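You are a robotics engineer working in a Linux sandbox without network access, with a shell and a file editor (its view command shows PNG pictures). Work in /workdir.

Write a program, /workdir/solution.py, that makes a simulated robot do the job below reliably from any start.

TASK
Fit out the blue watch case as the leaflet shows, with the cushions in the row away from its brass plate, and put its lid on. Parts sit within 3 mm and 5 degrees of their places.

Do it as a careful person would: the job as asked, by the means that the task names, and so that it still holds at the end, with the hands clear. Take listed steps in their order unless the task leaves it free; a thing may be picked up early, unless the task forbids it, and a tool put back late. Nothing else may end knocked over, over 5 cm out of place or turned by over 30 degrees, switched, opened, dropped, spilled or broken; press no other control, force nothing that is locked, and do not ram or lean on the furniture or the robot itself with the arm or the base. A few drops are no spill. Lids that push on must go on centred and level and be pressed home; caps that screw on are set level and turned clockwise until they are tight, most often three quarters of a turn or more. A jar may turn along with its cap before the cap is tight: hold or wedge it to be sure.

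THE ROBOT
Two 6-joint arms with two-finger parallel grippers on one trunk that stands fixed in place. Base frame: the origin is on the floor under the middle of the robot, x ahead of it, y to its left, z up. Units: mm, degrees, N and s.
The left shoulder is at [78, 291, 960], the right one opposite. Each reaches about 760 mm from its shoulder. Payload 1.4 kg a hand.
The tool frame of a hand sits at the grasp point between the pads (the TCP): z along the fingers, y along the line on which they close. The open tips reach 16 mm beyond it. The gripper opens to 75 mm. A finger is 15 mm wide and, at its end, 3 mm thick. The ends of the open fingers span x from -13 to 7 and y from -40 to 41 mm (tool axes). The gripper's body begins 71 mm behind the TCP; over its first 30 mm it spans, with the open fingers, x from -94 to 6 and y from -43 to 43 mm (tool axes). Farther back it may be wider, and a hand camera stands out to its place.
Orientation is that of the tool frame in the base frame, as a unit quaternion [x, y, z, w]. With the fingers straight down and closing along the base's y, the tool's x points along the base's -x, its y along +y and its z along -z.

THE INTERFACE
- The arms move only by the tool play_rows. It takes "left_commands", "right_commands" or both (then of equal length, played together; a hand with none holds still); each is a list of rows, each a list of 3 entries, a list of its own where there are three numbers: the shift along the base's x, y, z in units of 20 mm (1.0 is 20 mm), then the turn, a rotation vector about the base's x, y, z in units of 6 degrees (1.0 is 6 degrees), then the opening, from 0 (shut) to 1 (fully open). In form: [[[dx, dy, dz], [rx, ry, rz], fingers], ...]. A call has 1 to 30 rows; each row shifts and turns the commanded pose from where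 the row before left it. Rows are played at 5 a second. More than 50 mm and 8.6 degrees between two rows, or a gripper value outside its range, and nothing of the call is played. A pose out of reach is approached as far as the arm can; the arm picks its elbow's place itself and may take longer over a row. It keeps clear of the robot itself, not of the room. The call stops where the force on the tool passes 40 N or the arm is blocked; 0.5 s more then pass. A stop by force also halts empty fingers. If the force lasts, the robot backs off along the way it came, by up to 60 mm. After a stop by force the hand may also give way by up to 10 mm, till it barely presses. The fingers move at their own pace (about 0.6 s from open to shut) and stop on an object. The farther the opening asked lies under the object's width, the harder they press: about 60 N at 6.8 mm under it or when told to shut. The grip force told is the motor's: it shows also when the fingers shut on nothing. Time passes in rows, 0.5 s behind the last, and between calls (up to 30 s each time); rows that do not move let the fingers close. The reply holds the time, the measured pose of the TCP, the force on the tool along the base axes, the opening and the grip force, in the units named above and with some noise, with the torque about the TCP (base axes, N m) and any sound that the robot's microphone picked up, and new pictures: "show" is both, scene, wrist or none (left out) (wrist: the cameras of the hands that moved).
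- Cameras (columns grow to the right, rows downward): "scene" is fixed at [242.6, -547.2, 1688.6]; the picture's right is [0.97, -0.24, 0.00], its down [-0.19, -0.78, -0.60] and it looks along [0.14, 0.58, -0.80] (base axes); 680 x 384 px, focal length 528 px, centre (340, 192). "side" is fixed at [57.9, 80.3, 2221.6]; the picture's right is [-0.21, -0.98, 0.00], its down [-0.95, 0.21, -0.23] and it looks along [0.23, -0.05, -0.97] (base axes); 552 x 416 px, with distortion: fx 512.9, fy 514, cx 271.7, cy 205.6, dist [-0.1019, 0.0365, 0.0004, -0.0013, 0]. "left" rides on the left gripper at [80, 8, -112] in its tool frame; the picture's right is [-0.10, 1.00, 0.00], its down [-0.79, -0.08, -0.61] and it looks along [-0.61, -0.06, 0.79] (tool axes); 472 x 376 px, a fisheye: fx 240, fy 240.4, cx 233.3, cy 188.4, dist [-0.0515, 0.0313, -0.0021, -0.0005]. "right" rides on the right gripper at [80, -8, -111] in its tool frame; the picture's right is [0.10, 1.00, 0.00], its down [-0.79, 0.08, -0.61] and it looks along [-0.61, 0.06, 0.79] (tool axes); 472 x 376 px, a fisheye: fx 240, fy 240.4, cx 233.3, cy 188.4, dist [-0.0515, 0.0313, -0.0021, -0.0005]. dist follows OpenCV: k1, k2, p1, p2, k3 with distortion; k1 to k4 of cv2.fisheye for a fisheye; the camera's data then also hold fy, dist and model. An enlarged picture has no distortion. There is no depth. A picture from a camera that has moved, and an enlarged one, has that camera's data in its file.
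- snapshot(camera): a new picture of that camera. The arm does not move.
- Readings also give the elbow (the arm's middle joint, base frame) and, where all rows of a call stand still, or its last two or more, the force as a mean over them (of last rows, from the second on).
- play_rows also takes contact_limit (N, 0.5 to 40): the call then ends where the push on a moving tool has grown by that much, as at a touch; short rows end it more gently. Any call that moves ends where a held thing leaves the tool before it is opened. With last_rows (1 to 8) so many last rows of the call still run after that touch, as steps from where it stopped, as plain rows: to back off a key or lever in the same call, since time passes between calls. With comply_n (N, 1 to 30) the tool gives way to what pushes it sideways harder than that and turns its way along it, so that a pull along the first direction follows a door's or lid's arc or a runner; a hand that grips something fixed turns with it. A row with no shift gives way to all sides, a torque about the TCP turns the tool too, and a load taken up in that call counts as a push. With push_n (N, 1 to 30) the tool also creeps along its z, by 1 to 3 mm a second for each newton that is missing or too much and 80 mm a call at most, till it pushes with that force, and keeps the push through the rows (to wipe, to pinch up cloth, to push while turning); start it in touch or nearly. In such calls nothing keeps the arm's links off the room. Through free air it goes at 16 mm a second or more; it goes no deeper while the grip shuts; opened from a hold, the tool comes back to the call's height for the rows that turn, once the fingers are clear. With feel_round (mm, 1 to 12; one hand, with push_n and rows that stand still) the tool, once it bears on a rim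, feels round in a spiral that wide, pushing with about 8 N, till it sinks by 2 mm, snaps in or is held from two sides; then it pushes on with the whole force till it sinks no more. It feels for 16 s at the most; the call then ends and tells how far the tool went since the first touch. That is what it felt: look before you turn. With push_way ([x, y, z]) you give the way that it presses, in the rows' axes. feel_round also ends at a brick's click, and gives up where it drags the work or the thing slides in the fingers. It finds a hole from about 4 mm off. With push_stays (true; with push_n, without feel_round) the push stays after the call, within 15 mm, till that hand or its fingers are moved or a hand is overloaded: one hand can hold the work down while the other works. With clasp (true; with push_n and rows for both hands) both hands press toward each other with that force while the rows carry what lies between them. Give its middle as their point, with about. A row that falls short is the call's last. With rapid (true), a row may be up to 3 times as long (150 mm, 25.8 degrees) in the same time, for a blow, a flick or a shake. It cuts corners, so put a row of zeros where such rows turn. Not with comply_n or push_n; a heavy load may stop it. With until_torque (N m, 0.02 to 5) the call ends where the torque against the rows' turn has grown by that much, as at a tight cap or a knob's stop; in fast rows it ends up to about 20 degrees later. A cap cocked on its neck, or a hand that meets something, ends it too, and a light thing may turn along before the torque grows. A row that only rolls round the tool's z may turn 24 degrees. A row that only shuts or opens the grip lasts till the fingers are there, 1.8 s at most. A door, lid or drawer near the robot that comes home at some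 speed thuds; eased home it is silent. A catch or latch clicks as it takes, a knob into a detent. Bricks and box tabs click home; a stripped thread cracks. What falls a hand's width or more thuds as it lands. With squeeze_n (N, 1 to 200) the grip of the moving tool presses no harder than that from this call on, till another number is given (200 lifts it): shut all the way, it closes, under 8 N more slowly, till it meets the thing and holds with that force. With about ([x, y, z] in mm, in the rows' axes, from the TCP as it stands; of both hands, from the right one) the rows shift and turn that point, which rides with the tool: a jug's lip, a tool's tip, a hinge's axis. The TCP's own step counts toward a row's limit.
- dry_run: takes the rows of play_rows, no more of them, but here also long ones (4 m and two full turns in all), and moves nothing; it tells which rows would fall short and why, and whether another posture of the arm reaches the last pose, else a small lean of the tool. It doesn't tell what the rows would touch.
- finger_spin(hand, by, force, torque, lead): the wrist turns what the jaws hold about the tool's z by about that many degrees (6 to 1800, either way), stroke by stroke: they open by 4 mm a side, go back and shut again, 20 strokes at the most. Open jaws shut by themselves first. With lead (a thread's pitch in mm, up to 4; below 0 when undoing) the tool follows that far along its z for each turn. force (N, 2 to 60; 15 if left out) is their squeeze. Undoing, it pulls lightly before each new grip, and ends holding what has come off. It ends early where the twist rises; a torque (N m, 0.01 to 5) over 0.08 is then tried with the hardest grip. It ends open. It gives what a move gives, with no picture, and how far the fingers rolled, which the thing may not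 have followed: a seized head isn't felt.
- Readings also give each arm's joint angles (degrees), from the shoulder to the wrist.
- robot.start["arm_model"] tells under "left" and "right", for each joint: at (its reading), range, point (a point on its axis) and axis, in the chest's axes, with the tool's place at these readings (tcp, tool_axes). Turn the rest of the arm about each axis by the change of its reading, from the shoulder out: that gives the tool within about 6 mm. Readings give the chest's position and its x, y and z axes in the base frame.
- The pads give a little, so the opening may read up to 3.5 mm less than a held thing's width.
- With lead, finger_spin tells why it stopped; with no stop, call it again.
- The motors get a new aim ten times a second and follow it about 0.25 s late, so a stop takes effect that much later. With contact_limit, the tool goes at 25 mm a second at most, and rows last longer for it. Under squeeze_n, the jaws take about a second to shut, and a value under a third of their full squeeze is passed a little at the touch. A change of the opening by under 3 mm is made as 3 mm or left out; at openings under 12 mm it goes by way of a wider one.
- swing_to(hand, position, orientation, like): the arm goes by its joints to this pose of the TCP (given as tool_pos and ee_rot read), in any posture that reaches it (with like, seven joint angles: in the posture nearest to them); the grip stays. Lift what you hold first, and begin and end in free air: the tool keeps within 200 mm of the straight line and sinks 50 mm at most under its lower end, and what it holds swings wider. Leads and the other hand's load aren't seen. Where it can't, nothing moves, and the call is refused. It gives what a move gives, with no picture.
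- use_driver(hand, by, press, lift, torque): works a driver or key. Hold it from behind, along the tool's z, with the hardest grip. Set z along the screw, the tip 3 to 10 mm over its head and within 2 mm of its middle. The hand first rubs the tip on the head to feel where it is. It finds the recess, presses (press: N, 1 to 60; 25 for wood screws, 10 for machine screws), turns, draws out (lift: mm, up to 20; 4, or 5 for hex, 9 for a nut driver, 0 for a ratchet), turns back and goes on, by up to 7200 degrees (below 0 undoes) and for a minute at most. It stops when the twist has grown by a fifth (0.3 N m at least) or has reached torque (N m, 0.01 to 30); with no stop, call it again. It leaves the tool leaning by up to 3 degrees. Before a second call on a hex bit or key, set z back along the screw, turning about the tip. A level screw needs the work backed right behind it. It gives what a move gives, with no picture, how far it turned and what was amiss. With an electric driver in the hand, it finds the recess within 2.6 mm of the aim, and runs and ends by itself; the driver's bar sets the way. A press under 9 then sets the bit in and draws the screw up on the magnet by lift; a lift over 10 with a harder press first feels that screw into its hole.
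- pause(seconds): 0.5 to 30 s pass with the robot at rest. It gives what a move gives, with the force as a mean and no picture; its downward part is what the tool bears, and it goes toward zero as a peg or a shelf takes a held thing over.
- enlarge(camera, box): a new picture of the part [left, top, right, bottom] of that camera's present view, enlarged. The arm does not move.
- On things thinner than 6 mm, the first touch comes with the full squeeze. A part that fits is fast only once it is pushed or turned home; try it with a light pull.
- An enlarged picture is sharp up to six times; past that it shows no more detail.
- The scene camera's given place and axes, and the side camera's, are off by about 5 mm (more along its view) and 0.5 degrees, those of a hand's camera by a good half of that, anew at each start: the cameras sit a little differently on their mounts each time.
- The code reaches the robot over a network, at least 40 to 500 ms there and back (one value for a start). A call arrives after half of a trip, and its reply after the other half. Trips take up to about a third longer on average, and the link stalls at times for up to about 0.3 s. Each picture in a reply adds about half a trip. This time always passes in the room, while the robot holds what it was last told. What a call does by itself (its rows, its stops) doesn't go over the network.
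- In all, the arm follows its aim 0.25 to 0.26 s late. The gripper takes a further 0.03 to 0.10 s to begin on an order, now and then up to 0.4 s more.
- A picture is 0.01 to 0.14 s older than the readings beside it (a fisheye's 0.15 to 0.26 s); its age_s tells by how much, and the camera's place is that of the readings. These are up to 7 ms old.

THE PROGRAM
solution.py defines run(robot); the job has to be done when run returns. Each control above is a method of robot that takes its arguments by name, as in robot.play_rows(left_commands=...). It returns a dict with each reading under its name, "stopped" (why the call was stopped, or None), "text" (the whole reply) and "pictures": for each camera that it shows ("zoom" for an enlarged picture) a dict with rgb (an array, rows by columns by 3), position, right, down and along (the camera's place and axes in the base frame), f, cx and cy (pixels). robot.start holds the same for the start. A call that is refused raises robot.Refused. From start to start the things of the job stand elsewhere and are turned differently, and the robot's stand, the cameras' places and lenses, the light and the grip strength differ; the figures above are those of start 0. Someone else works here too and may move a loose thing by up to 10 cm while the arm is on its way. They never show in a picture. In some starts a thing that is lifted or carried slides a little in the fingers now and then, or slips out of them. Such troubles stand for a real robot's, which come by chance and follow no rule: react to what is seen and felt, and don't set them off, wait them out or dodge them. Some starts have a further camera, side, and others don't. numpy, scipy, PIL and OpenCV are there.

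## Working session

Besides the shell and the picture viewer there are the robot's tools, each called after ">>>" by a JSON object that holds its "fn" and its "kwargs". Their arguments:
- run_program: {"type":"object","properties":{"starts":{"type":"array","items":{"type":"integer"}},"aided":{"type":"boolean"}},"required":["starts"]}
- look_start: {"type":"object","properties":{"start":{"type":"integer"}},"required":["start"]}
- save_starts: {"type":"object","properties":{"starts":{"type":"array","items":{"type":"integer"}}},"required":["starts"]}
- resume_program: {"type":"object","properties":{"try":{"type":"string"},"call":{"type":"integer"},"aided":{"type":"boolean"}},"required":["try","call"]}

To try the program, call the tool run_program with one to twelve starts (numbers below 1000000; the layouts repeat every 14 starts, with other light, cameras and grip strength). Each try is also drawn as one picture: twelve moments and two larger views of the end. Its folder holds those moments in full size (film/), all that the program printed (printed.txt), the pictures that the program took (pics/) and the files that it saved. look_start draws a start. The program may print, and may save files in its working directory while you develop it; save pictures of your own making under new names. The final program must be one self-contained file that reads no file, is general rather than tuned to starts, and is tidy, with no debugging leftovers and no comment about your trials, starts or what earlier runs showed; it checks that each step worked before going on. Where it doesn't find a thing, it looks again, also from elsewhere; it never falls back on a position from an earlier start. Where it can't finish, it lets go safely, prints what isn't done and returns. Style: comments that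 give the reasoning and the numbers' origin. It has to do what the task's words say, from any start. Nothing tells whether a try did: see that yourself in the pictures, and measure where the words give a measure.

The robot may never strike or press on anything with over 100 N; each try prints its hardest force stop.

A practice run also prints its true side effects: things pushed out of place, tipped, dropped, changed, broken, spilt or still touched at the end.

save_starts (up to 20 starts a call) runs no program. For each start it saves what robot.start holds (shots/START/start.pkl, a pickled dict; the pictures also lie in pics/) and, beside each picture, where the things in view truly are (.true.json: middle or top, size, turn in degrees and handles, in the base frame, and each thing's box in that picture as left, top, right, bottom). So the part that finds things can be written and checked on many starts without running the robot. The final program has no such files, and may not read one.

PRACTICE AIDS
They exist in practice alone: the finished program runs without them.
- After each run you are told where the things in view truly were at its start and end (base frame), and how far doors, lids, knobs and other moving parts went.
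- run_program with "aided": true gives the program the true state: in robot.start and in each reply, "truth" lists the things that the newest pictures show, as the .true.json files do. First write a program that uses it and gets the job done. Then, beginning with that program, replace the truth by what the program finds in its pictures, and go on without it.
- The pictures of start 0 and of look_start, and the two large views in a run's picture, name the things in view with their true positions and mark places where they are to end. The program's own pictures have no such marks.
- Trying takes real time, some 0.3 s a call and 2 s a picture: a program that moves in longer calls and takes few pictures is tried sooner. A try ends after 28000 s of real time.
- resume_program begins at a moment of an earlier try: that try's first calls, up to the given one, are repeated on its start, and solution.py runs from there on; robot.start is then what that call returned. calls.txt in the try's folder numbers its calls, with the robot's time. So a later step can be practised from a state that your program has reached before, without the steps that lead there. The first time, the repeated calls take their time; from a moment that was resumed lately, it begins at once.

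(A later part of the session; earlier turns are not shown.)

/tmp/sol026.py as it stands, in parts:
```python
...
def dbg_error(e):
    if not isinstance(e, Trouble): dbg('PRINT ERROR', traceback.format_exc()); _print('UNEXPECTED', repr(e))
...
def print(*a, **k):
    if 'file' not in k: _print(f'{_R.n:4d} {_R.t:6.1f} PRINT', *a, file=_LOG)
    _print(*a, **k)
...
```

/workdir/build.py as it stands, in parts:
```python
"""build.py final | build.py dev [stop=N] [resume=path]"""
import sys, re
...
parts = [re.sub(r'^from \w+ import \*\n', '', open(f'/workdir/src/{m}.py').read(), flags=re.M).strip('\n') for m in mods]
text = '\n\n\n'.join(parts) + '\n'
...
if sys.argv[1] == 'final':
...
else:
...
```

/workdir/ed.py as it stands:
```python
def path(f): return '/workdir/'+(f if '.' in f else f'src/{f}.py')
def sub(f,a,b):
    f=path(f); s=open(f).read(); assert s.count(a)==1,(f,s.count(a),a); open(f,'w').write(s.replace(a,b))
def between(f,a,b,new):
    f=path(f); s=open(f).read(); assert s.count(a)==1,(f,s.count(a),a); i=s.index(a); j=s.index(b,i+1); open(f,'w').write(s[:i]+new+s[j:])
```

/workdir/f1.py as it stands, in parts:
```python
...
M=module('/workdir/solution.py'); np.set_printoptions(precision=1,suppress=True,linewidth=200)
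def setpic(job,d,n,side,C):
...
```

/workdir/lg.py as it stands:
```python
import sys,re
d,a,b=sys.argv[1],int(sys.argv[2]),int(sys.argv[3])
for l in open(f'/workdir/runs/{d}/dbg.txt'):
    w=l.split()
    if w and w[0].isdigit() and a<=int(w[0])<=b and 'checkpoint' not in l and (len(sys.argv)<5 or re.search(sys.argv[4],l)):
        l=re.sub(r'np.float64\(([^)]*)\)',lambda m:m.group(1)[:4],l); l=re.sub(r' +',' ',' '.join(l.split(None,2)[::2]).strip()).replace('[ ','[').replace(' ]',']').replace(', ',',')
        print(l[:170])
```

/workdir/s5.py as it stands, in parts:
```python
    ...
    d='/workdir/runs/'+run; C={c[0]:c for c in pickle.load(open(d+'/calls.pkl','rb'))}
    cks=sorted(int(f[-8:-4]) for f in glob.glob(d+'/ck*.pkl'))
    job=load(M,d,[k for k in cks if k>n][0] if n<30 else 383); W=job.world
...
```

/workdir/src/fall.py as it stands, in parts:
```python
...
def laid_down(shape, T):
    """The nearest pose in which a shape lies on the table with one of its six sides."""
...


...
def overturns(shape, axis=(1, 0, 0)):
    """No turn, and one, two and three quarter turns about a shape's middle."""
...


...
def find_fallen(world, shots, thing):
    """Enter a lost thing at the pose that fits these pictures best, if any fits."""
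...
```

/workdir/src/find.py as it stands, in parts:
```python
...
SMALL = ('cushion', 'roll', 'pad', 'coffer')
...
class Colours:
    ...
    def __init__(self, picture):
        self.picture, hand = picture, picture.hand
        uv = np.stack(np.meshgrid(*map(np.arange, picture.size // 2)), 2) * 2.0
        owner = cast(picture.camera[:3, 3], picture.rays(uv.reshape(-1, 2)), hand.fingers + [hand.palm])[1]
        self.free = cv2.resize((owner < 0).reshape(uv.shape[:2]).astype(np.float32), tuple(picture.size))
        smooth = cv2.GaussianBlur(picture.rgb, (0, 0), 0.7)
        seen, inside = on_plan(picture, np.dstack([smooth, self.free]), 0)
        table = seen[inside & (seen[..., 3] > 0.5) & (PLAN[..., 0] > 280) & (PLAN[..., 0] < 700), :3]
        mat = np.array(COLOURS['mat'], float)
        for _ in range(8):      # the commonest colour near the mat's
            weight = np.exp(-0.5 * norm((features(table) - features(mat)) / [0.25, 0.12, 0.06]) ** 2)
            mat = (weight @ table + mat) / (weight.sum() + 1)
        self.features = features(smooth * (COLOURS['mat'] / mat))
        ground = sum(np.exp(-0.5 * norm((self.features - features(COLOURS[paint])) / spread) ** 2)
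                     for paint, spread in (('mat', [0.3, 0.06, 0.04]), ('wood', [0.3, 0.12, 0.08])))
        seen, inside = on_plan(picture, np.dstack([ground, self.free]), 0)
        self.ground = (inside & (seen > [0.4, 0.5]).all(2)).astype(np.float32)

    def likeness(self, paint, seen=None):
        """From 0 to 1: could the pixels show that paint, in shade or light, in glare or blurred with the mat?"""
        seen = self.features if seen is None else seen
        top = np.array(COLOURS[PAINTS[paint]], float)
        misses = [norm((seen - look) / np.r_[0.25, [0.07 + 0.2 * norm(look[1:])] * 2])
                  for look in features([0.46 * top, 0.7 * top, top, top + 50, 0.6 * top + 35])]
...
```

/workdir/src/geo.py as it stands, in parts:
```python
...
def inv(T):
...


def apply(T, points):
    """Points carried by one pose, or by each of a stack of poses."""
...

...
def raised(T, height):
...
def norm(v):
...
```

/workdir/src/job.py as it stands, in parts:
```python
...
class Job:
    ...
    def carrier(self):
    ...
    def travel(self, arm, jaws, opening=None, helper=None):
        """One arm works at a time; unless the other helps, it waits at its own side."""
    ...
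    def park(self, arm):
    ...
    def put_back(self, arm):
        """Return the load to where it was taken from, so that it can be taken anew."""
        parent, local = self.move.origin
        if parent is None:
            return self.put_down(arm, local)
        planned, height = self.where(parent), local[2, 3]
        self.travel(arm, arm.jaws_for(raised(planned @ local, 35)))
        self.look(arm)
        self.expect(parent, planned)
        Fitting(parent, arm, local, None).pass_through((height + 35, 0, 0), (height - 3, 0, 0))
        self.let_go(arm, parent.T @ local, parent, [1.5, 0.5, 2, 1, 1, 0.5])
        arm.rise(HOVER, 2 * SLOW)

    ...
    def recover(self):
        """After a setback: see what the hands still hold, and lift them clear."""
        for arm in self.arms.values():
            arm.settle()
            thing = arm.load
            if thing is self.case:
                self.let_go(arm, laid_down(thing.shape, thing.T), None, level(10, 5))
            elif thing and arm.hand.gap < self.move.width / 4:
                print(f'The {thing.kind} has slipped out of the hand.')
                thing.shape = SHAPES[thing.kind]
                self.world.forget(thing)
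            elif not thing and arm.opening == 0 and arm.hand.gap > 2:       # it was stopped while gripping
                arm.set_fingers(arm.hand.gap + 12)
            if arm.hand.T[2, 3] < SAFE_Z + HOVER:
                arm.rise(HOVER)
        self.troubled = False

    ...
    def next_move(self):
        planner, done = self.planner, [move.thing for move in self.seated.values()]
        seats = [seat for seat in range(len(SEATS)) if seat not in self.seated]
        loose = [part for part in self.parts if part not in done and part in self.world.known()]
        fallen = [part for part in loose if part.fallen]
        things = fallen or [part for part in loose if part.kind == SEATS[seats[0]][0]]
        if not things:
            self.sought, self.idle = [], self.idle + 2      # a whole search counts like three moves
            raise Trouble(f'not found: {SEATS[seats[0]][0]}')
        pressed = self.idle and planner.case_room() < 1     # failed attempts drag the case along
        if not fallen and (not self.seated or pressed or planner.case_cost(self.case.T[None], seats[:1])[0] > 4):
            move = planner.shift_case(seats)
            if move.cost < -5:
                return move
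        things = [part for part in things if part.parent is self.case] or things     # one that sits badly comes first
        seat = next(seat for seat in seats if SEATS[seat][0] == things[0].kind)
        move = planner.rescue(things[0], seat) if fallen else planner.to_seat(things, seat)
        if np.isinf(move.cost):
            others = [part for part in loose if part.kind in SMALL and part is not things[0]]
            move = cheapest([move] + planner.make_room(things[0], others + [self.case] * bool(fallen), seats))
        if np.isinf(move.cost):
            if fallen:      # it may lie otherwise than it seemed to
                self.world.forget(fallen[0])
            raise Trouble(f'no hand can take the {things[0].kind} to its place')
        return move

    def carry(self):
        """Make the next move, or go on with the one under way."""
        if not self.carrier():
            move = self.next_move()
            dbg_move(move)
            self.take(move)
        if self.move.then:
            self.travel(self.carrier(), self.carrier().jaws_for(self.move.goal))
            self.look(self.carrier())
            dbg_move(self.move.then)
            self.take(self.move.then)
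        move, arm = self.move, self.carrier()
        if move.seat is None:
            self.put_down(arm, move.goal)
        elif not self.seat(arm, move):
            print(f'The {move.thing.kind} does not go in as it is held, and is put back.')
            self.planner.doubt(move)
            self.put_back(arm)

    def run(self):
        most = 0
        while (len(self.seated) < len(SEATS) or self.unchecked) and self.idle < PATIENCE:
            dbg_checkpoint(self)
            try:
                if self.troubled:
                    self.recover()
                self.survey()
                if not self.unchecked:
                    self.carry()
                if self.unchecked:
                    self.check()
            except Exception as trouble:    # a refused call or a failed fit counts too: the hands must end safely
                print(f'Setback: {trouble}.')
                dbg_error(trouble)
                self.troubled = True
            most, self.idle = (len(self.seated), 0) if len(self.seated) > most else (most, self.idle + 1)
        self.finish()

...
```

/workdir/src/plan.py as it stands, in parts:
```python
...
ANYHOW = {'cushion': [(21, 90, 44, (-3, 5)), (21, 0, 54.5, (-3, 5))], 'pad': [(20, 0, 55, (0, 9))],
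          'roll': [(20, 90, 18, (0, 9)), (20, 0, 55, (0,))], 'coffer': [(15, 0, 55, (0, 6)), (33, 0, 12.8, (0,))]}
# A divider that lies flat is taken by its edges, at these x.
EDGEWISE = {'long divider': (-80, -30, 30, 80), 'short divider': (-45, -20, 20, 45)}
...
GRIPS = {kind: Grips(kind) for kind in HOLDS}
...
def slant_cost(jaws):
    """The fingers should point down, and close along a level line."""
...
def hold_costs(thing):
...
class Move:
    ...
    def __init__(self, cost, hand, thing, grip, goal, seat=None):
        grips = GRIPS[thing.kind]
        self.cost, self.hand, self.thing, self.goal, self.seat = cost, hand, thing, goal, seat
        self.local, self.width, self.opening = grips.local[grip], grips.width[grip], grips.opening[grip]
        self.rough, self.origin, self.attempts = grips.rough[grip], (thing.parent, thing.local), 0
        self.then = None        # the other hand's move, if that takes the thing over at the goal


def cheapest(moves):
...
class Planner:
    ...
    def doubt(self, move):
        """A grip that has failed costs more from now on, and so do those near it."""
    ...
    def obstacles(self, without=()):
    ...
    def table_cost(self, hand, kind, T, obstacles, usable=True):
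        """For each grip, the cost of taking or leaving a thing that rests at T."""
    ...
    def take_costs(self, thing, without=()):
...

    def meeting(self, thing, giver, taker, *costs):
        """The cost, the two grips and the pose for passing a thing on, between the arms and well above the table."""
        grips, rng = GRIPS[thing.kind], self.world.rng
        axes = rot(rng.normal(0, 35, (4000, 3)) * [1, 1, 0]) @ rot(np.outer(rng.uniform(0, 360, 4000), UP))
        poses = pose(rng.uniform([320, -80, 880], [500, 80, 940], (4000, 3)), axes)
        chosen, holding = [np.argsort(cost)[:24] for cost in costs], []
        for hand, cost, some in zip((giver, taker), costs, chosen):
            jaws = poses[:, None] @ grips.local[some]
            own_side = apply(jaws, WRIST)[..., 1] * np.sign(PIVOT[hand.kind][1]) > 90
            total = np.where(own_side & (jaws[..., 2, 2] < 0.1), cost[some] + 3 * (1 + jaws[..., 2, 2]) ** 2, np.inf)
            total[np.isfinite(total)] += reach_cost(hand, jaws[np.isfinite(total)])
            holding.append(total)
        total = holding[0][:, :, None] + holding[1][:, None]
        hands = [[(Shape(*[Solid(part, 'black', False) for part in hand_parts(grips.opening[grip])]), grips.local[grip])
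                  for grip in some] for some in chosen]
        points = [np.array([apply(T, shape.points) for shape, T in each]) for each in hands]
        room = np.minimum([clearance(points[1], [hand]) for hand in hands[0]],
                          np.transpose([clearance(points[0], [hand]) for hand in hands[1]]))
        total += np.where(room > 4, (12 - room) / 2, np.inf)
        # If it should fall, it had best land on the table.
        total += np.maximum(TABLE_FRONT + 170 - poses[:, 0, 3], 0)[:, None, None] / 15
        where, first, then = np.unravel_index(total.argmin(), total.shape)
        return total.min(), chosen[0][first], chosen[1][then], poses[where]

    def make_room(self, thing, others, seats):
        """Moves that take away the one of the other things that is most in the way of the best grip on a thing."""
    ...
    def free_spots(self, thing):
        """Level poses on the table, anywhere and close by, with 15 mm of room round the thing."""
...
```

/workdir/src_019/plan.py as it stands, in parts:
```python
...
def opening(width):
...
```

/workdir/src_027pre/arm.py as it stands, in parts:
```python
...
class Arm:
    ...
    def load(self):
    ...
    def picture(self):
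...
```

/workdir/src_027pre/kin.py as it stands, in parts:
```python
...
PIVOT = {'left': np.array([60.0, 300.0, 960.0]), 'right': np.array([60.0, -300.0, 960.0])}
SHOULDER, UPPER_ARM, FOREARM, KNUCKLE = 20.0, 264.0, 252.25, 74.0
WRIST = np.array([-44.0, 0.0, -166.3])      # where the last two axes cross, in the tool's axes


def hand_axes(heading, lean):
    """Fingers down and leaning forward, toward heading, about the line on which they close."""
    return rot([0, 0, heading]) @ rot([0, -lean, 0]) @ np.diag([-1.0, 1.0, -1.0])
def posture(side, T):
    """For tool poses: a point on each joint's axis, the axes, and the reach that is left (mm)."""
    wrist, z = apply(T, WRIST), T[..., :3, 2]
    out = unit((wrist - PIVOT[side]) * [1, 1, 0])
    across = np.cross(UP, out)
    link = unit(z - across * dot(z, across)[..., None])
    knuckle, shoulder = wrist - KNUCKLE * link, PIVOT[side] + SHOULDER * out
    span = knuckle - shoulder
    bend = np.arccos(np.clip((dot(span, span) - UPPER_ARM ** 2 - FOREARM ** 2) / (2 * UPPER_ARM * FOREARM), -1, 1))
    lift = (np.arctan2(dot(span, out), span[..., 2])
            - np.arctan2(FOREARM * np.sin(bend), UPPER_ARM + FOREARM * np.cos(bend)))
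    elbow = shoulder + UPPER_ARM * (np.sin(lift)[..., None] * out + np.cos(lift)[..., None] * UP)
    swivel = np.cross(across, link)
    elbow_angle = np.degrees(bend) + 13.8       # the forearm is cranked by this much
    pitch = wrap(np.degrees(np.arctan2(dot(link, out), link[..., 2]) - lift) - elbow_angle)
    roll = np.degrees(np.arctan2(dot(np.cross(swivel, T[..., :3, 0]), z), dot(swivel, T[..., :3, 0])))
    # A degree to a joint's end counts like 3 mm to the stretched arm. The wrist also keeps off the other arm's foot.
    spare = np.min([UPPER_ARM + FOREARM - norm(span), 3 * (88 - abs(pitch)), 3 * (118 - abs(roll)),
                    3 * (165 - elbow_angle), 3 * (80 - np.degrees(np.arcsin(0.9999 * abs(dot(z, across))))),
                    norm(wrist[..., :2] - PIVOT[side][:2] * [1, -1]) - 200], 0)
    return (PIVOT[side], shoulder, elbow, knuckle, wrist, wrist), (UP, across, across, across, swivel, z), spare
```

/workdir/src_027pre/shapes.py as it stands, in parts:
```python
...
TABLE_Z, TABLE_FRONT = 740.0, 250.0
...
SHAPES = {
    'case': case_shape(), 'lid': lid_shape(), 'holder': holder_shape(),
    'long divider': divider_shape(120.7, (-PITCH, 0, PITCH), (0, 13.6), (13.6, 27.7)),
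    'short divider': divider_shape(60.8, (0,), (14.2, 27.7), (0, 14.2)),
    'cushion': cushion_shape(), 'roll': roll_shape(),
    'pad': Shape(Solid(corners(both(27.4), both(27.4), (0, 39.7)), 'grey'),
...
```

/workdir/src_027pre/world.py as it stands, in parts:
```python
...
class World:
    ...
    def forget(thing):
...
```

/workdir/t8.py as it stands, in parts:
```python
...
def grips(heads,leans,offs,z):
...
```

View /workdir/v/body1.png

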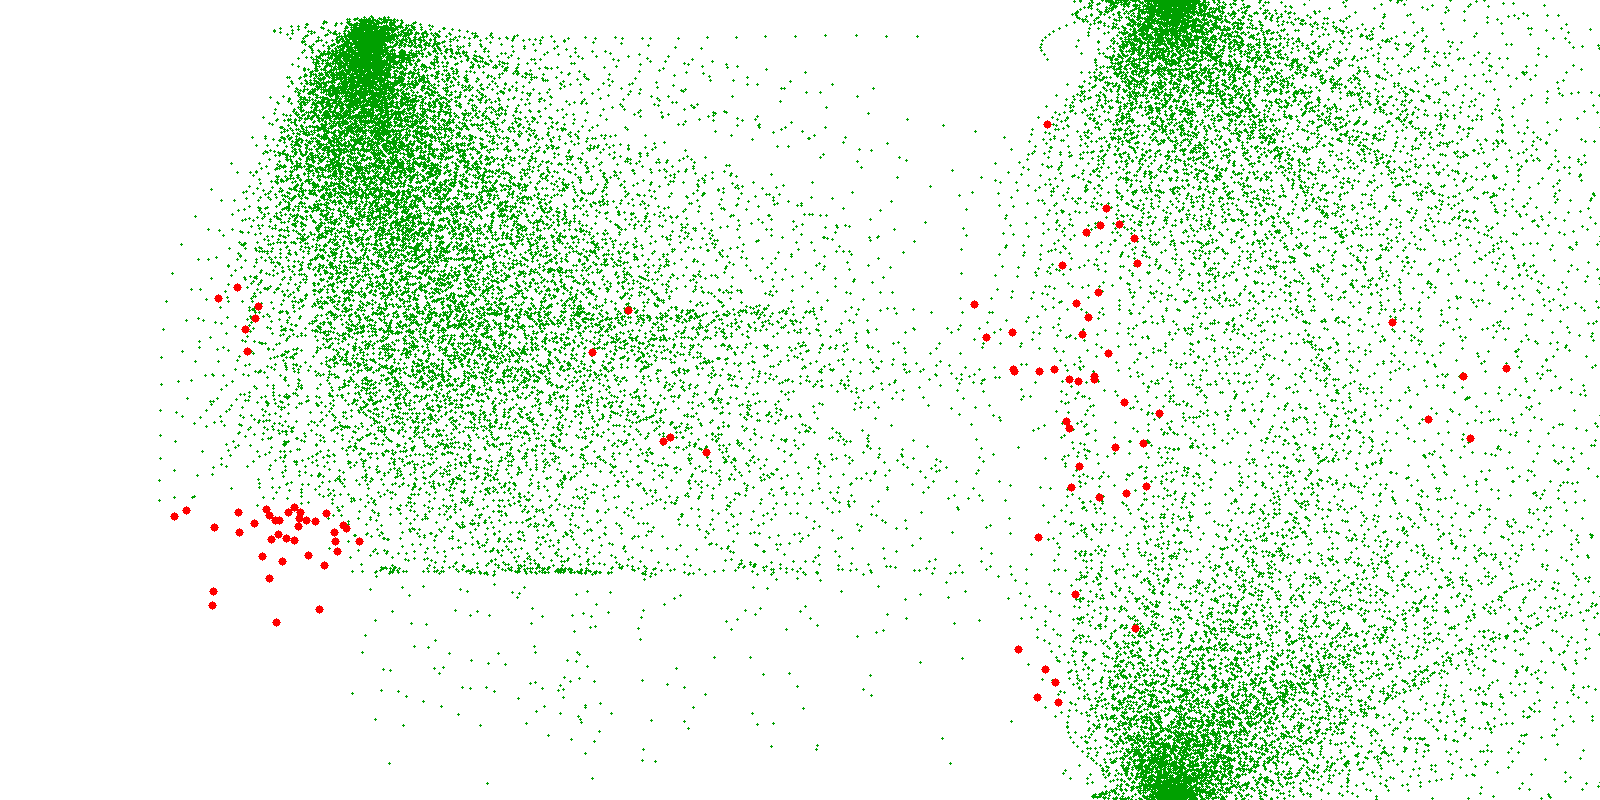

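```bash
cd /workdir && cat > /tmp/b3.py <<'E'
import sys; sys.path.insert(0,'/workdir/src')
import pickle,re
from plan import *
np.set_printoptions(precision=0,suppress=True,linewidth=220)
free,bad=pickle.load(open('/tmp/body.pkl','rb'))
F=np.array([T for s,T in free]); B=np.array([b[1] for b in bad]); sF=np.array([PIVOT[s] for s,T in free]); sB=np.array([PIVOT[b[0]] for b in bad])
def rule(T,piv,X,Z,R,rad,pts):
    P=apply(T,pts); d=np.stack([P[...,0]-X,P[...,2]-Z],-1)
    box=norm(np.maximum(d,0))+np.minimum(d.max(-1),0)-rad
    d=np.stack([norm(P[...,:2]-piv[:,None,:2])-R,P[...,2]-960],-1)
    cyl=norm(np.maximum(d,0))+np.minimum(d.max(-1),0)-rad
    return np.minimum(box,cyl).min(-1)
best=[]
for X in range(150,200,5):
  for Z in range(825,875,5):
    for rad in (0,15,30,45):
      for bx in (-60,-80,-94):
       for bz in (-70,-85,-100):
        pts=np.array([[80,0,-112.],[bx,0,bz]])
        R=103-rad
        b=rule(B,sB,X,Z,R,rad,pts); m=b.max()
        f=rule(F[::3],sF[::3],X,Z,R,rad,pts)
        best.append(((f<m).sum(),m,X,Z,rad,bx,bz))
best.sort(); print(len(F)//3)
for b in best[:12]: print(b)
print([b for b in best if b[4]==0][:4])
E
python3 /tmp/b3.py
```

```text
6235
(np.int64(48), np.float64(-5.949299126076312), 190, 855, 30, -94, -70)
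(np.int64(49), np.float64(-9.196819018885265), 190, 860, 30, -94, -70)
(np.int64(52), np.float64(-5.683863146447699), 180, 840, 45, -94, -70)
(np.int64(53), np.float64(-8.741728630522715), 180, 845, 45, -94, -70)
(np.int64(53), np.float64(-5.949299126076312), 195, 855, 30, -94, -70)
(np.int64(53), np.float64(-0.15619876140389266), 195, 865, 15, -94, -70)
(np.int64(55), np.float64(-0.6699284294494277), 185, 850, 30, -94, -70)
(np.int64(57), np.float64(-9.196819018885265), 185, 845, 45, -94, -70)
(np.int64(57), np.float64(-9.196819018885265), 195, 860, 30, -94, -70)
(np.int64(57), np.float64(-2.99709786061835), 185, 855, 30, -94, -70)
(np.int64(59), np.float64(-0.949299126076312), 190, 850, 30, -94, -70)
(np.int64(60), np.float64(-5.949299126076312), 185, 840, 45, -94, -70)
[(np.int64(77), np.float64(14.843801238596107), 195, 865, 0, -94, -70), (np.int64(95), np.float64(14.831276998444054), 195, 870, 0, -94, -70), (np.int64(96), np.float64(19.050700873923688), 195, 860, 0, -94, -70), (np.int64(102), np.float64(20.60940512435972), 190, 860, 0, -94, -70)]
```

```bash
cd /workdir && cat >> /tmp/b3.py <<'E'
pts=np.array([[80,0,-112.],[-94,0,-70]])
for s,T,sh,k in bad:
    P=apply(T,pts)
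    if P[0,0]>200: print(s,P,sh, 'wrist',apply(T,WRIST))
P=apply(F,pts[1]); m=(P[:,0]<215)&(P[:,2]<900); print(np.c_[P[m]][np.argsort(P[m][:,0]+P[m][:,2])][:25])
P=apply(F,pts[0]); m=(P[:,0]<215)&(P[:,2]<880); print(np.c_[P[m]][np.argsort(np.maximum(P[m][:,0]-190,P[m][:,2]-868))][:25])
E
python3 /tmp/b3.py | tail -58
```

```text
(np.int64(53), np.float64(-0.15619876140389266), 195, 865, 15, -94, -70)
(np.int64(55), np.float64(-0.6699284294494277), 185, 850, 30, -94, -70)
(np.int64(57), np.float64(-9.196819018885265), 185, 845, 45, -94, -70)
(np.int64(57), np.float64(-9.196819018885265), 195, 860, 30, -94, -70)
(np.int64(57), np.float64(-2.99709786061835), 185, 855, 30, -94, -70)
(np.int64(59), np.float64(-0.949299126076312), 190, 850, 30, -94, -70)
(np.int64(60), np.float64(-5.949299126076312), 185, 840, 45, -94, -70)
[(np.int64(77), np.float64(14.843801238596107), 195, 865, 0, -94, -70), (np.int64(95), np.float64(14.831276998444054), 195, 870, 0, -94, -70), (np.int64(96), np.float64(19.050700873923688), 195, 860, 0, -94, -70), (np.int64(102), np.float64(20.60940512435972), 190, 860, 0, -94, -70)]
left [[333.  32. 894.]
 [158.   2. 869.]] 15.0 wrist [216.  12. 960.]
left [[316.  24. 900.]
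 [149. -21. 852.]] 34.0 wrist [194.  -9. 950.]
left [[287.  77. 940.]
 [210. -66. 866.]] 12.0 wrist [225. -39. 970.]
left [[ 318.  -38.  901.]
 [ 165. -127.  874.]] 16.0 wrist [215. -98. 965.]
right [[301. -20. 959.]
 [159.  54. 879.]] 27.0 wrist [183.  41. 984.]
[[ 149.  -21.  898.]
 [ 166.   33.  881.]
 [ 213.  -12.  835.]
 [ 156.   -3.  898.]
 [ 174.   11.  883.]
 [ 182.  -32.  879.]
 [ 165.   16.  899.]
 [ 183.  -10.  884.]
 [ 174.   34.  899.]
 [ 193.  -32.  886.]
 [ 185.   53.  899.]
 [ 210.  -66.  883.]
 [ 204.  -54.  894.]
 [ 213.  -12.  893.]
 [ 214. -233.  893.]]
[[ 182.   31.  851.]
 [ 183.   64.  858.]
 [ 181. -236.  864.]
 [ 183.   96.  866.]
 [ 188. -180.  861.]
 [ 187.  415.  866.]
 [ 181.  185.  867.]
 [ 189. -160.  854.]
 [ 189.   14.  862.]
 [ 190. -208.  863.]
 [ 186. -199.  868.]
 [ 185. -110.  868.]
 [ 190. -139.  847.]
 [ 191. -118.  785.]
 [ 191. -118.  840.]
 [ 185.   40.  869.]
 [ 187. -226.  870.]
 [ 192. -189.  857.]
 [ 169.  140.  870.]
 [ 192.  411.  857.]
 [ 153.   65.  870.]
 [ 183.  -74.  871.]
 [ 171. -124.  871.]
 [ 193. -169.  850.]
 [ 193.  193.  864.]]
```

```bash
cd /workdir && cp -r src src_029pre && cat f1.py; cat src/fall.py | sed -n 1,60p; python3 lg.py 028_start310 690 790 'MOVE|PRINT|fallen|checkpoint' | head -40
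```

```text
"""Offline: fallen-thing search on recorded pictures. scenes() yields (name, job, kinds)."""
import sys,pickle,glob,time,cv2,numpy as np
from replay import module
from inhand import pic, load
from ut import mont
M=module('/workdir/solution.py'); np.set_printoptions(precision=1,suppress=True,linewidth=200)
def setpic(job,d,n,side,C):
    W=job.world; hand=job.arms[side].hand; D=pic(d,n,side); W.moved(hand,M.camera_pose(D)@M.inv(hand.mount)); hand.set_gap(C[n-1][3][side+'_finger_gap'])
    job.picture=M.Picture(D,hand); W.fit(job.picture,W.known()+hand.fingers); job.colours=M.Colours(job.picture)
def views(run,ck,last,forget=()):
    d='/workdir/runs/'+run; C={c[0]:c for c in pickle.load(open(d+'/calls.pkl','rb'))}
    for n in range(ck,last+1):
        if n in C and C[n][1]=='snapshot':
            job=load(M,d,ck)
            for t in job.world.things:
                if t.local is not None and (isinstance(t.parent,M.Hand) or getattr(t,'dropped',0) or t.kind in forget): job.world.forget(t)
            setpic(job,d,n,C[n][2]['camera'],C); yield n,job
def draw(job,things,box=None,z=3):
    P,W=job.picture,job.world; im=cv2.resize(P.rgb[...,::-1].astype(np.uint8),None,fx=z,fy=z,interpolation=cv2.INTER_CUBIC)
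    L=M.Lines(P,W.bodies(P.hand),things)
    if len(L.uv):
        L.scan(3); pl,w=L.nearest(np.zeros(len(L.uv)),1.5)
        for uv,p,ww in zip(L.uv,pl,w): cv2.circle(im,tuple(np.rint(((uv+.5)*z-.5)*16).astype(int)),16,(0,255,0) if ww>.25 and abs(p)<1.2 else (0,0,255),-1,cv2.LINE_AA,4)
    c=np.clip(P.pixels(M.apply(things[0].T,things[0].shape.centre))[0],box,P.size-box).astype(int)*z
    return im[c[1]-box*z:c[1]+box*z,c[0]-box*z:c[0]+box*z].copy()
from find import *
# ------------------------------------------------------------------------------------------------
# Finding a thing that has fallen. It may lie anyhow, on the table or on the other things, and
# one picture leaves open how; so several are searched together.
# ------------------------------------------------------------------------------------------------


def laid_down(shape, T):
    """The nearest pose in which a shape lies on the table with one of its six sides."""
    k = abs(T[2, :3]).argmax()
    axis = np.cross(T[:3, k] * np.sign(T[2, k]), UP)
    T = nudged(T, np.r_[0, 0, 0, unit(axis) * np.degrees(np.arcsin(norm(axis)))])
    return raised(T, TABLE_Z - apply(T, shape.points)[:, 2].min())


def lies_flat(shape, T, within=2.5):
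    return norm(twist_to(T, laid_down(shape, T))) < within


def leeway(shape, T, shift, turn):
    """Spreads for a loose thing: along the table if it lies flat on that, else in all ways."""
    return level(shift, turn) if lies_flat(shape, T) else np.repeat([shift, turn], 3)


def overturns(shape, axis=(1, 0, 0)):
    """No turn, and one, two and three quarter turns about a shape's middle."""
    return pose(np.tile(shape.centre, (4, 1)), rot(np.outer([0, 90, 180, 270], axis))) @ pose(-shape.centre)


def overturn(world, colours, thing):
    """Which way up a fallen thing lies shows only faintly, in its edges and its shading. So each picture votes."""
    before, scores = world.save(), []
    for turn in overturns(thing.shape)[::2]:
        world.restore(before)
        thing.local = thing.local @ turn
        world.loosen(thing, leeway(thing.shape, thing.T, 1, 2))
        world.fit(colours.picture, [thing])
        share, count = world.match(colours.picture, [thing])
        scores.append(share - colours.unexplained(world, thing) if count > 15 else np.nan)
    lead = thing.lead + np.nan_to_num(scores[0] - scores[1])
    dbg('overturn', thing.kind, thing.lead, lead)
    if lead >= 0:
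        world.restore(before)
    thing.lead = abs(lead)


class Clue:
    """What one picture says of a missing thing: where its colours show and nothing else explains them."""

    def __init__(self, world, colours, shape):
        self.picture = picture = colours.picture
        self.eye = picture.camera[:3, 3]
        rays = picture.rays(np.stack(np.meshgrid(*map(np.arange, picture.size)), 2).reshape(-1, 2))
        depth, _, paint, _ = cast(self.eye, rays, world.bodies(picture.hand))
        self.behind = (self.eye + rays * depth[:, None]).reshape(picture.rgb.shape)
        self.depth, paint = depth.reshape(colours.free.shape), paint.reshape(colours.free.shape)
        explained = np.max([maximum_filter(paint == p, 5) * colours.likeness(p) for p in np.unique(paint)]
                           + [(paint == 0) * colours.likeness(PAINTS.index('wood'))], 0)
        self.gain = np.zeros((len(PAINTS),) + paint.shape, np.float32)
        for p in {solid.paint for solid in shape.solids}:
714 === MOVE coffer left lean 35 seat 12 cost 5.21 from [339.3 -250. 740.3] to [90. -30. 6.] wall 1717
724 PRINT dev drop coffer 19 [505.3 9.7 818.9]
728 PRINT Setback: dev drop.
729 PRINT The coffer has slipped out of the hand.
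740 === MOVE case left lean 28 seat None cost -36.57 from [544.4 114.6 740.7] to [534.6 38.9 740.7] wall 1783
763 === MOVE case left lean 20 seat None cost -44.53 from [536.9 52.7 740.1] to [526.5 8.2 740.1] wall 1861
784 === MOVE case left lean 20 seat None cost -44.44 from [528.3 21. 740.] to [512.9 -12.2 740.] wall 1939
```

```bash
cd /workdir && cat > /tmp/e1.py <<'E'
from ed import *
sub('kin', """WRIST = np.array([-44.0, 0.0, -166.3])      # where the last two axes cross, in the tool's axes
""", """WRIST = np.array([-44.0, 0.0, -166.3])      # where the last two axes cross, in the tool's axes
# The hand's camera and the far end of its body. As dry_run tells, neither may go both behind this x and
# below this z, where the robot's stand is, nor come within 105 of the axis of the arm's foot.
HAND_ENDS, STAND = np.array([[80.0, 0.0, -112.0], [-100.0, 0.0, -60.0]]), np.array([190.0, 870.0])
""")
sub('kin', """    # A degree to a joint's end counts like 3 mm to the stretched arm. The wrist also keeps off the other arm's foot.
""", """    ends = apply(T, HAND_ENDS)
    room = np.minimum((ends[..., ::2] - STAND).max(-1), norm(ends[..., :2] - PIVOT[side][:2]) - 105).min(-1)
    # A degree to a joint's end counts like 3 mm to the stretched arm. The wrist also keeps off the other arm's foot.
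""")
sub('kin', """norm(wrist[..., :2] - PIVOT[side][:2] * [1, -1]) - 200], 0)""", """norm(wrist[..., :2] - PIVOT[side][:2] * [1, -1]) - 200, 2 * room], 0)""")
sub('plan', """'coffer': [(15, 0, 55, (0, 6)), (33, 0, 12.8, (0,))]}""", """'coffer': [(15, 0, 55, (0, 6)), (33, 0, 12.8, (0,)),
                                                                      (33, 45, 12.8, (0,))]}""")
sub('plan', """        self.local, self.width, self.opening = grips.local[grip], grips.width[grip], grips.opening[grip]
        self.rough, self.origin, self.attempts = grips.rough[grip], (thing.parent, thing.local), 0
""", """        self.local, self.width, self.opening = grips.local[grip], grips.width[grip], grips.opening[grip]
        self.grip, self.rough, self.origin = grip, grips.rough[grip], (thing.parent, thing.local)
        self.attempts = self.setbacks = 0
""")
sub('plan', """    def meeting(self, thing, giver, taker, *costs):""", """    def anywhere(self, move):
        \"\"\"A free spot on which a hand can lay its load as it holds it: upright if it can, or on any side.\"\"\"
        thing, shape, spots = move.thing, move.thing.shape, self.free_spots(move.thing)
        sides = [laid_down(shape, turn) for axis in np.eye(3)[:2] for turn in overturns(shape, axis)]
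        poses = raised(spots, -TABLE_Z) @ np.resize(sides, spots.shape)
        held = np.arange(len(GRIPS[thing.kind].cost)) == move.grip
        cost = self.table_cost(move.hand, thing.kind, poses, self.obstacles([thing]), held)[:, move.grip]
        cost += slant_cost(poses @ move.local) + 20 * (1 - poses[:, 2, 2])
        return poses[cost.argmin()]

    def meeting(self, thing, giver, taker, *costs):""")
sub('job', """        \"\"\"Return the load to where it was taken from, so that it can be taken anew.\"\"\"
        parent, local = self.move.origin
        if parent is None:
""", """        \"\"\"Return the load to where it was taken from, so that it can be taken anew; failing that, to a free spot.\"\"\"
        parent, local = self.move.origin
        if self.move.setbacks > (4 if parent else 2):
            parent, local = None, self.planner.anywhere(self.move)
        if parent is None:
""")
sub('job', """            elif not thing and arm.opening == 0 and arm.hand.gap > 2:       # it was stopped while gripping
""", """            elif thing:
                self.move.setbacks += 1
            elif arm.opening == 0 and arm.hand.gap > 2:     # it was stopped while gripping
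""")
sub('job', """            others = [part for part in loose if part.kind in SMALL and part is not things[0]]
            move = cheapest([move] + planner.make_room(things[0], others + [self.case] * bool(fallen), seats))
""", """            others = [part for part in loose if part.kind in SMALL and part is not things[0]]
            beside = (abs((inv(self.case.T) @ things[0].T)[:2, 3]) > self.case.shape.high[:2]).any()
            move = cheapest([move] + planner.make_room(things[0], others + [self.case] * (bool(fallen) and beside), seats))
""")
sub('job', """        if self.move.then:
            self.travel(""", """        if self.move.setbacks > 2:
            print(f'The {self.move.thing.kind} does not get where it was meant to, and is put back.')
            self.planner.doubt(self.move)
            return self.put_back(self.carrier())
        if self.move.then:
            self.travel(""")
sub('job', """        try:
            if self.troubled:
                self.recover()
            if self.carrier():
                self.put_back(self.carrier())
            for arm in self.arms.values():
                self.park(arm)
        except Trouble as trouble:
            print(f'Setback: {trouble}.')
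""", """        for _ in range(8):
            try:
                if self.troubled:
                    self.recover()
                if self.carrier():
                    self.put_back(self.carrier())
                for arm in self.arms.values():
                    self.park(arm)
                break
            except Exception as trouble:
                print(f'Setback: {trouble}.')
                dbg_error(trouble)
                self.troubled = True
""")
E
PYTHONPATH=/workdir python3 /tmp/e1.py; grep -n "def unexplained" -A12 src/find.py | head -5; grep -n "'coffer'" src/shapes.py; grep -n "def coffer_shape" -A10 src/shapes.py; cat fake.py
```

```text
69:    def unexplained(self, world, thing):
70-        """What a thing's paints and the light on its faces leave over of its pixels, as a logarithm."""
71-        _, rgb, paint, normal = self.covered(world, [thing], 10000)
72-        causes = np.c_[normal, paint[:, None] == np.arange(len(PAINTS))]
73-        return np.log(np.mean(norm(rgb - causes @ np.linalg.lstsq(causes, rgb, rcond=None)[0])))
154:    'coffer': Shape(Solid(corners(both(27.45), both(27.45), (0, 29.6)), 'green'), stud(0, 0, 6.4, (29.6, 42))),
"""An ideal robot with my own renderer: tests the program's flow. fake.py LAYOUT [fault ...]"""
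import sys,os,pickle,json,glob,types,time
import numpy as np,cv2
lay=int(sys.argv[1]); FAULT=dict(a.split('=') for a in sys.argv[2:])
d=f'/tmp/fake{lay}'; os.system(f'rm -rf {d}; mkdir {d}'); os.chdir(d)
m=types.ModuleType('sol'); sys.modules['sol']=m; exec(compile(open('/workdir/solution.py').read(),'solution.py','exec'),m.__dict__)
g=m.__dict__; globals().update({k:v for k,v in g.items() if not k.startswith('_') and k not in('run','print','d','m','g')})
KIND={'watch case':'case','long divider':'long divider','short divider':'short divider','watch cushion':'cushion','ring roll':'roll','cufflink pad':'pad','stud coffer':'coffer','case lid':'lid','divider holder':'holder'}
def truth(s):
    seen={}
    for k in (s%14,s%14+14):
      for f in glob.glob(f'/workdir/shots/{k}/pics/*.true.json'):
        for t in json.load(open(f))['things']:
            if t['name'] in KIND and not any(n==t['name'] and norm(np.array(c)-t['centre'])<5 for n,c in seen): seen[(t['name'],tuple(t['centre']))]=t
    out=[(KIND[t['name']],pose(t['centre'][:2]+[740.],yaw=t['yaw'])) for k,t in sorted(seen.items())]
    L=[T for k,T in out if k=='long divider'][0]; S=[T for k,T in out if k=='short divider'][0]
    if (inv(L)@S)[1,3]>0: L=L@pose(yaw=180)
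    H=L@pose([0,-48,0])
    return [x for x in out if 'divider' not in x[0] and x[0]!='holder']+[('holder',H)]+[(k,H@pose([0,y,8])) for (k,_),y in zip(SEATS,HOLDER_SLOTS)]
class Robot:
    class Refused(Exception): pass
    def __init__(s):
        s.start=pickle.load(open(f'/workdir/shots/{lay}/start.pkl','rb')); s.t=0
        s.H={h:Hand(h,reading(s.start,h),camera_pose(s.start['pictures'][h])) for h in PIVOT}
        for h in s.H.values(): h.set_gap(75.)
        s.things=[Node(k,T) for k,T in truth(lay)]; s.case=[t for t in s.things if t.kind=='case'][0]; s.grips=0; s.rows=0
    def held(s,h): return next((t for t in s.things if t.parent is h),None)
    def reply(s,stopped=None):
        r=dict(t=s.t,stopped=stopped,text='')
        for k,h in s.H.items():
            t=s.held(h); f=0
            if t and t is not s.case:
                p=apply(t.T,t.shape.points); c=apply(inv(s.case.T),p); inside=(abs(c[:,:2].mean(0))<[125,65]).all()
                f=max(0,0.8*((SHELL if t.kind=='lid' else FLOOR)*inside+740-p[:,2].min()))
                if inside and FAULT.get('block')==t.kind and s.grips<=int(FAULT.get('till',99)): f=max(0,0.8*(776-p[:,2].min()))
            r.update({k+'_tool_pos':h.read[:3,3].tolist(),k+'_ee_rot':Rotation.from_matrix(h.read[:3,:3]).as_quat().tolist(),k+'_ft_force':[0,0,f],k+'_torque':[0,0,0],k+'_finger_gap':h.gap,k+'_gripper_force':5.})
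        return r
    def leave(s,t,upright=True):
        T=t.T; c=inv(s.case.T)@T; t.parent=None
        if t is not s.case and (abs(c[:2,3])<[120,60]).all(): t.parent=s.case; t.local=pose([*c[:2,3],SHELL if t.kind=='lid' else FLOOR],yaw=yaw_of(c))
        else: t.local=laid_down(t.shape,T)
    def tumble(s,t):
        T=t.T; t.parent=None; rng=np.random.default_rng(int(FAULT.get('seed',0))); turn=[float(x) for x in FAULT.get('lie','0,0,0').split(',')]
        for k in range(3000):
            L=laid_down(t.shape,pose(T[:3,3]+np.r_[rng.normal(0,20+k/10,2),0],rot(UP*rng.uniform(0,360))@rot(turn)))
            if clearance(apply(L,t.shape.skin(200,rng)[0])+3*UP,[(x.shape,x.T) for x in s.things if x is not t],20)>6 and 260<L[0,3]<720: break
        t.local=L; dbg('FAKE fell',t.kind,apply(L,t.shape.centre),L[2,:3],L[:2,2])
    def play_rows(s,**kw):
        for k,h in s.H.items():
            for a,b,o in kw.get(k+'_commands',[]):
                assert norm(a)*20<=50 and norm(b)*6<=8.6 and 0<=o<=1,(a,b,o)
                s.t+=0.2; h.set_reading(nudged(h.read,np.r_[np.array(a)*20,np.array(b)*6])); t=s.held(h)
                sp=posture(k,h.read)[2]
                if sp<-1: dbg('FAKE out of reach',float(sp))
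                if t is None and o==0 and h.gap>1:
                    tip=apply(h.T,np.outer([12,8,4,0,-4],UP))
                    for x in sorted(s.things,key=lambda x:x.kind=='case'):
                        if x.kind!='holder' and clearance(tip,[(x.shape,x.T)])<1.0:
                            w=np.ptp(apply(inv(h.T)@x.T,x.shape.points)[:,1]); w={'case':8.5,'lid':16}.get(x.kind,(4 if w<20 or abs((inv(h.T)@x.T)[1,1])>.7 else 27.7) if 'divider' in x.kind else w)
                            x.local=inv(h.T)@x.T; x.parent=h; h.set_gap(min(w,h.gap)-(3.5 if x.kind=='cushion' else 1)); s.grips+=1; s.rows=0; break
                    else: h.set_gap(0.)
                elif t is None or o*75>h.gap+1:
                    if t: s.leave(t)
                    h.set_gap(o*75)
                s.rows+=1
                oh=[x for x in s.H.values() if x is not h][0]
                if norm(oh.T[:3,3]-h.T[:3,3])<300:
                    c=clearance(apply(h.T,hand_points(h.gap)),[(Shape(*[Solid(p,'black',False) for p in hand_parts(oh.gap)]),oh.T)]+[(x.shape,x.T) for x in s.things if x.parent is oh and o>0])
                    if c<4: dbg('FAKE near other hand',float(c))
                if t and s.grips==int(FAULT.get('drop',-1)) and s.rows==9:
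                    s.tumble(t); h.set_gap(0.); return s.reply('the held thing left the tool')
                if t and s.grips==int(FAULT.get('slide',-1)) and s.rows==12: t.local=nudged(t.local,np.array([3,0,5,0,5,0.]))
                if t and s.grips==int(FAULT.get('move',-1)) and s.rows==12: s.case.local=nudged(s.case.local,np.array([-10,-60,0,0,0,15.]))
        s.t+=0.5; return s.reply()
    def pause(s,seconds): s.t+=seconds; return s.reply()
    def snapshot(s,camera):
        h=s.H[camera]; D=dict(s.start['pictures'][camera]); C=h.read@h.mount
        D.update(position=C[:3,3],right=C[:3,0],down=C[:3,1],along=C[:3,2]); P=Picture(D,h)
        uv=np.stack(np.meshgrid(np.arange(472.),np.arange(376.)),2).reshape(-1,2)+np.random.uniform(-.5,.5,(472*376,2))
        _,o,p,n=cast(C[:3,3],P.rays(uv),s.things+[f for o in s.H.values() for f in o.fingers+[o.palm]])
        rgb=np.array(list(COLOURS.values()),np.float32)[p]*np.where(n[:,2]>LIT,1,0.46)[:,None]
        D['rgb']=cv2.GaussianBlur(rgb.reshape(376,472,3).astype(np.float32),(0,0),0.8).astype(np.uint8)
        return dict(s.reply(),pictures={camera:D})
R=Robot(); m.run(R)
for t in R.things:
    if t.parent is not R.case and t.kind not in('case','holder'): print('LEFT',t.kind,t.T[:3,3])
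```

```bash
cd /workdir && cat > /tmp/e2.py <<'E'
from ed import *
sub('plan', """          'roll': [(20, 90, 18, (0, 9)), (20, 0, 55, (0,))], 'coffer': [(15, 0, 55, (0, 6)), (33, 0, 12.8, (0,)),
                                                                      (33, 45, 12.8, (0,))]}""", """          'roll': [(20, 90, 18, (0, 9)), (20, 0, 55, (0,))],
          'coffer': [(15, 0, 55, (0, 6)), (33, 0, 12.8, (0,)), (33, 45, 12.8, (0,))]}""")
sub('job', """            beside = (abs((inv(self.case.T) @ things[0].T)[:2, 3]) > self.case.shape.high[:2]).any()
            move = cheapest([move] + planner.make_room(things[0], others + [self.case] * (bool(fallen) and beside), seats))
""", """            middle = apply(inv(self.case.T) @ things[0].T, things[0].shape.centre)
            if fallen and (abs(middle) > self.case.shape.high)[:2].any():       # it may be wedged beside the case
                others.append(self.case)
            move = cheapest([move] + planner.make_room(things[0], others, seats))
""")
E
PYTHONPATH=/workdir python3 /tmp/e2.py; python3 build.py dev; ls runs/028_start310/ck07*; cat > /tmp/t2.py <<'E'
import sys; sys.path.insert(0,'/workdir')
from f1 import *
d='/workdir/runs/028_start310'; import glob
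for ck in (760,781):
    cks=sorted(int(f[-8:-4]) for f in glob.glob(d+'/ck*.pkl')); k=min(cks,key=lambda c:abs(c-ck))
    job=load(M,d,k); th=job.parts[12]; print(k,th.kind,th.local)
    if th.local is None: continue
    P=job.planner; P.doubts={(h,kind):np.zeros(len(M.GRIPS[kind].cost)) for h in job.world.hands for kind in M.GRIPS}
    print(M.inv(job.case.T)@th.T)
    t=time.time()
    try:
        m=job.next_move(); print(m.thing.kind,m.hand.kind,m.cost,m.width,m.goal,m.then,time.time()-t)
    except Exception as e: print(repr(e))
E
python3 /tmp/t2.py
```

```text
2317 lines
runs/028_start310/ck0714.pkl
runs/028_start310/ck0728.pkl
runs/028_start310/ck0755.pkl
runs/028_start310/ck0776.pkl
runs/028_start310/ck0798.pkl
755 coffer None
776 coffer None
```

```bash
cd /workdir && sed -i 's/th=job.parts\[12\]; print/th=job.parts[12]; print(k,[ (p.kind,p.local is None) for p in job.parts[11:]]); print/' /tmp/t2.py; python3 lg.py 028_start310 728 760 | cut -c1-200 | head -40; ls runs/028_start310/ck0[789]*
```

```text
728 PRINT Setback: dev drop.
729 PRINT The coffer has slipped out of the hand.
740 search coffer 2 14 0.92 [527.3 26.1 786.8] [7.2 6.9 0.5]
740 overturn coffer 0.1 0.21
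740 overturn coffer 0.21 0.3
740 === MOVE case left lean 28 seat None cost -36.57 from [544.4 114.6 740.7] to [534.6 38.9 740.7] wall 1783
744 overturn coffer 0.3 2.35
746 grip error [2.5 -1. 2. -0.1 -0.1 0.1] [1. 0. 0.]
749 gap 9.8 8.5 in hand [1.8 1. 0.7 -0.2 0.2 0.2]
750 put down at [1.5 12.4 -0. 1.3 0.6 1.]
755 overturn coffer 2.35 2.46
755 refit no coffer 2 (0.01,74.72) (0.16,76.43) [10.8 -1.9 14. 3.4 2.7 -10.8]
755 lost coffer [506.8 25.4 785.4]
runs/028_start310/ck0714.pkl
runs/028_start310/ck0728.pkl
runs/028_start310/ck0755.pkl
runs/028_start310/ck0776.pkl
runs/028_start310/ck0798.pkl
runs/028_start310/ck0819.pkl
runs/028_start310/ck0840.pkl
runs/028_start310/ck0861.pkl
runs/028_start310/ck0880.pkl
runs/028_start310/ck0902.pkl
runs/028_start310/ck0922.pkl
runs/028_start310/ck0936.pkl
runs/028_start310/ck0956.pkl
runs/028_start310/ck0969.pkl
runs/028_start310/ck0983.pkl
runs/028_start310/ck0996.pkl
```

```bash
cd /workdir && cat > /tmp/t2.py <<'E'
import sys; sys.path.insert(0,'/workdir')
from f1 import *
import copy
d='/workdir/runs/028_start310'; C={c[0]:c for c in pickle.load(open(d+'/calls.pkl','rb'))}
job=load(M,d,728); W=job.world; th=job.parts[12]; th.shape=M.SHAPES['coffer']; W.forget(th); sh=[]
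for n in range(729,741):
    if C[n][1]=='snapshot':
        setpic(job,d,n,C[n][2]['camera'],C); job.picture.hand=copy.deepcopy(job.picture.hand); sh.append(job.colours); print(n)
M.find_fallen(W,sh,th); np.set_printoptions(precision=2); print(M.inv(job.case.T)@th.T)
P=job.planner; P.doubts={(h,kind):np.zeros(len(M.GRIPS[kind].cost)) for h in job.world.hands for kind in M.GRIPS}
t=time.time()
try:
    m=job.next_move(); print(m.thing.kind,m.hand.kind,m.cost,m.width,m.goal,m.then,time.time()-t)
except Exception as e: print(repr(e))
for h,c in P.take_costs(th).items(): c=c+M.hold_costs(th); print(h.kind,np.isfinite(c).sum(),c.min(),M.GRIPS['coffer'].width[c.argmin()])
E
python3 /tmp/t2.py; python3 ut.py v/c310.png 2 1 runs/028_start310/o0740.jpg runs/028_start310/o0744.jpg
```

```text
736
740
[[ -0.69   0.72  -0.    88.49]
 [ -0.03  -0.03   1.   -38.38]
 [  0.72   0.69   0.04  45.15]
 [  0.     0.     0.     1.  ]]
Trouble('no hand can take the coffer to its place')Traceback (most recent call last):
  File "/tmp/t2.py", line 15, in <module>
    for h,c in P.take_costs(th).items(): c=c+M.hold_costs(th); print(h.kind,np.isfinite(c).sum(),c.min(),M.GRIPS['coffer'].width[c.argmin()])
               ~~~~~~~~~~~~^^^^
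  File "/workdir/solution.py", line 1269, in take_costs
    return {hand: self.table_cost(hand, thing.kind, thing.T, obstacles) for hand in self.world.hands}
                  ~~~~~~~~~~~~~~~^^^^^^^^^^^^^^^^^^^^^^^^^^^^^^^^^^^^^^
  File "/workdir/solution.py", line 1236, in table_cost
    jaws = T[..., None, :, :] @ grips.local
           ~^^^^^^^^^^^^^^^^^
TypeError: 'NoneType' object is not subscriptable
```

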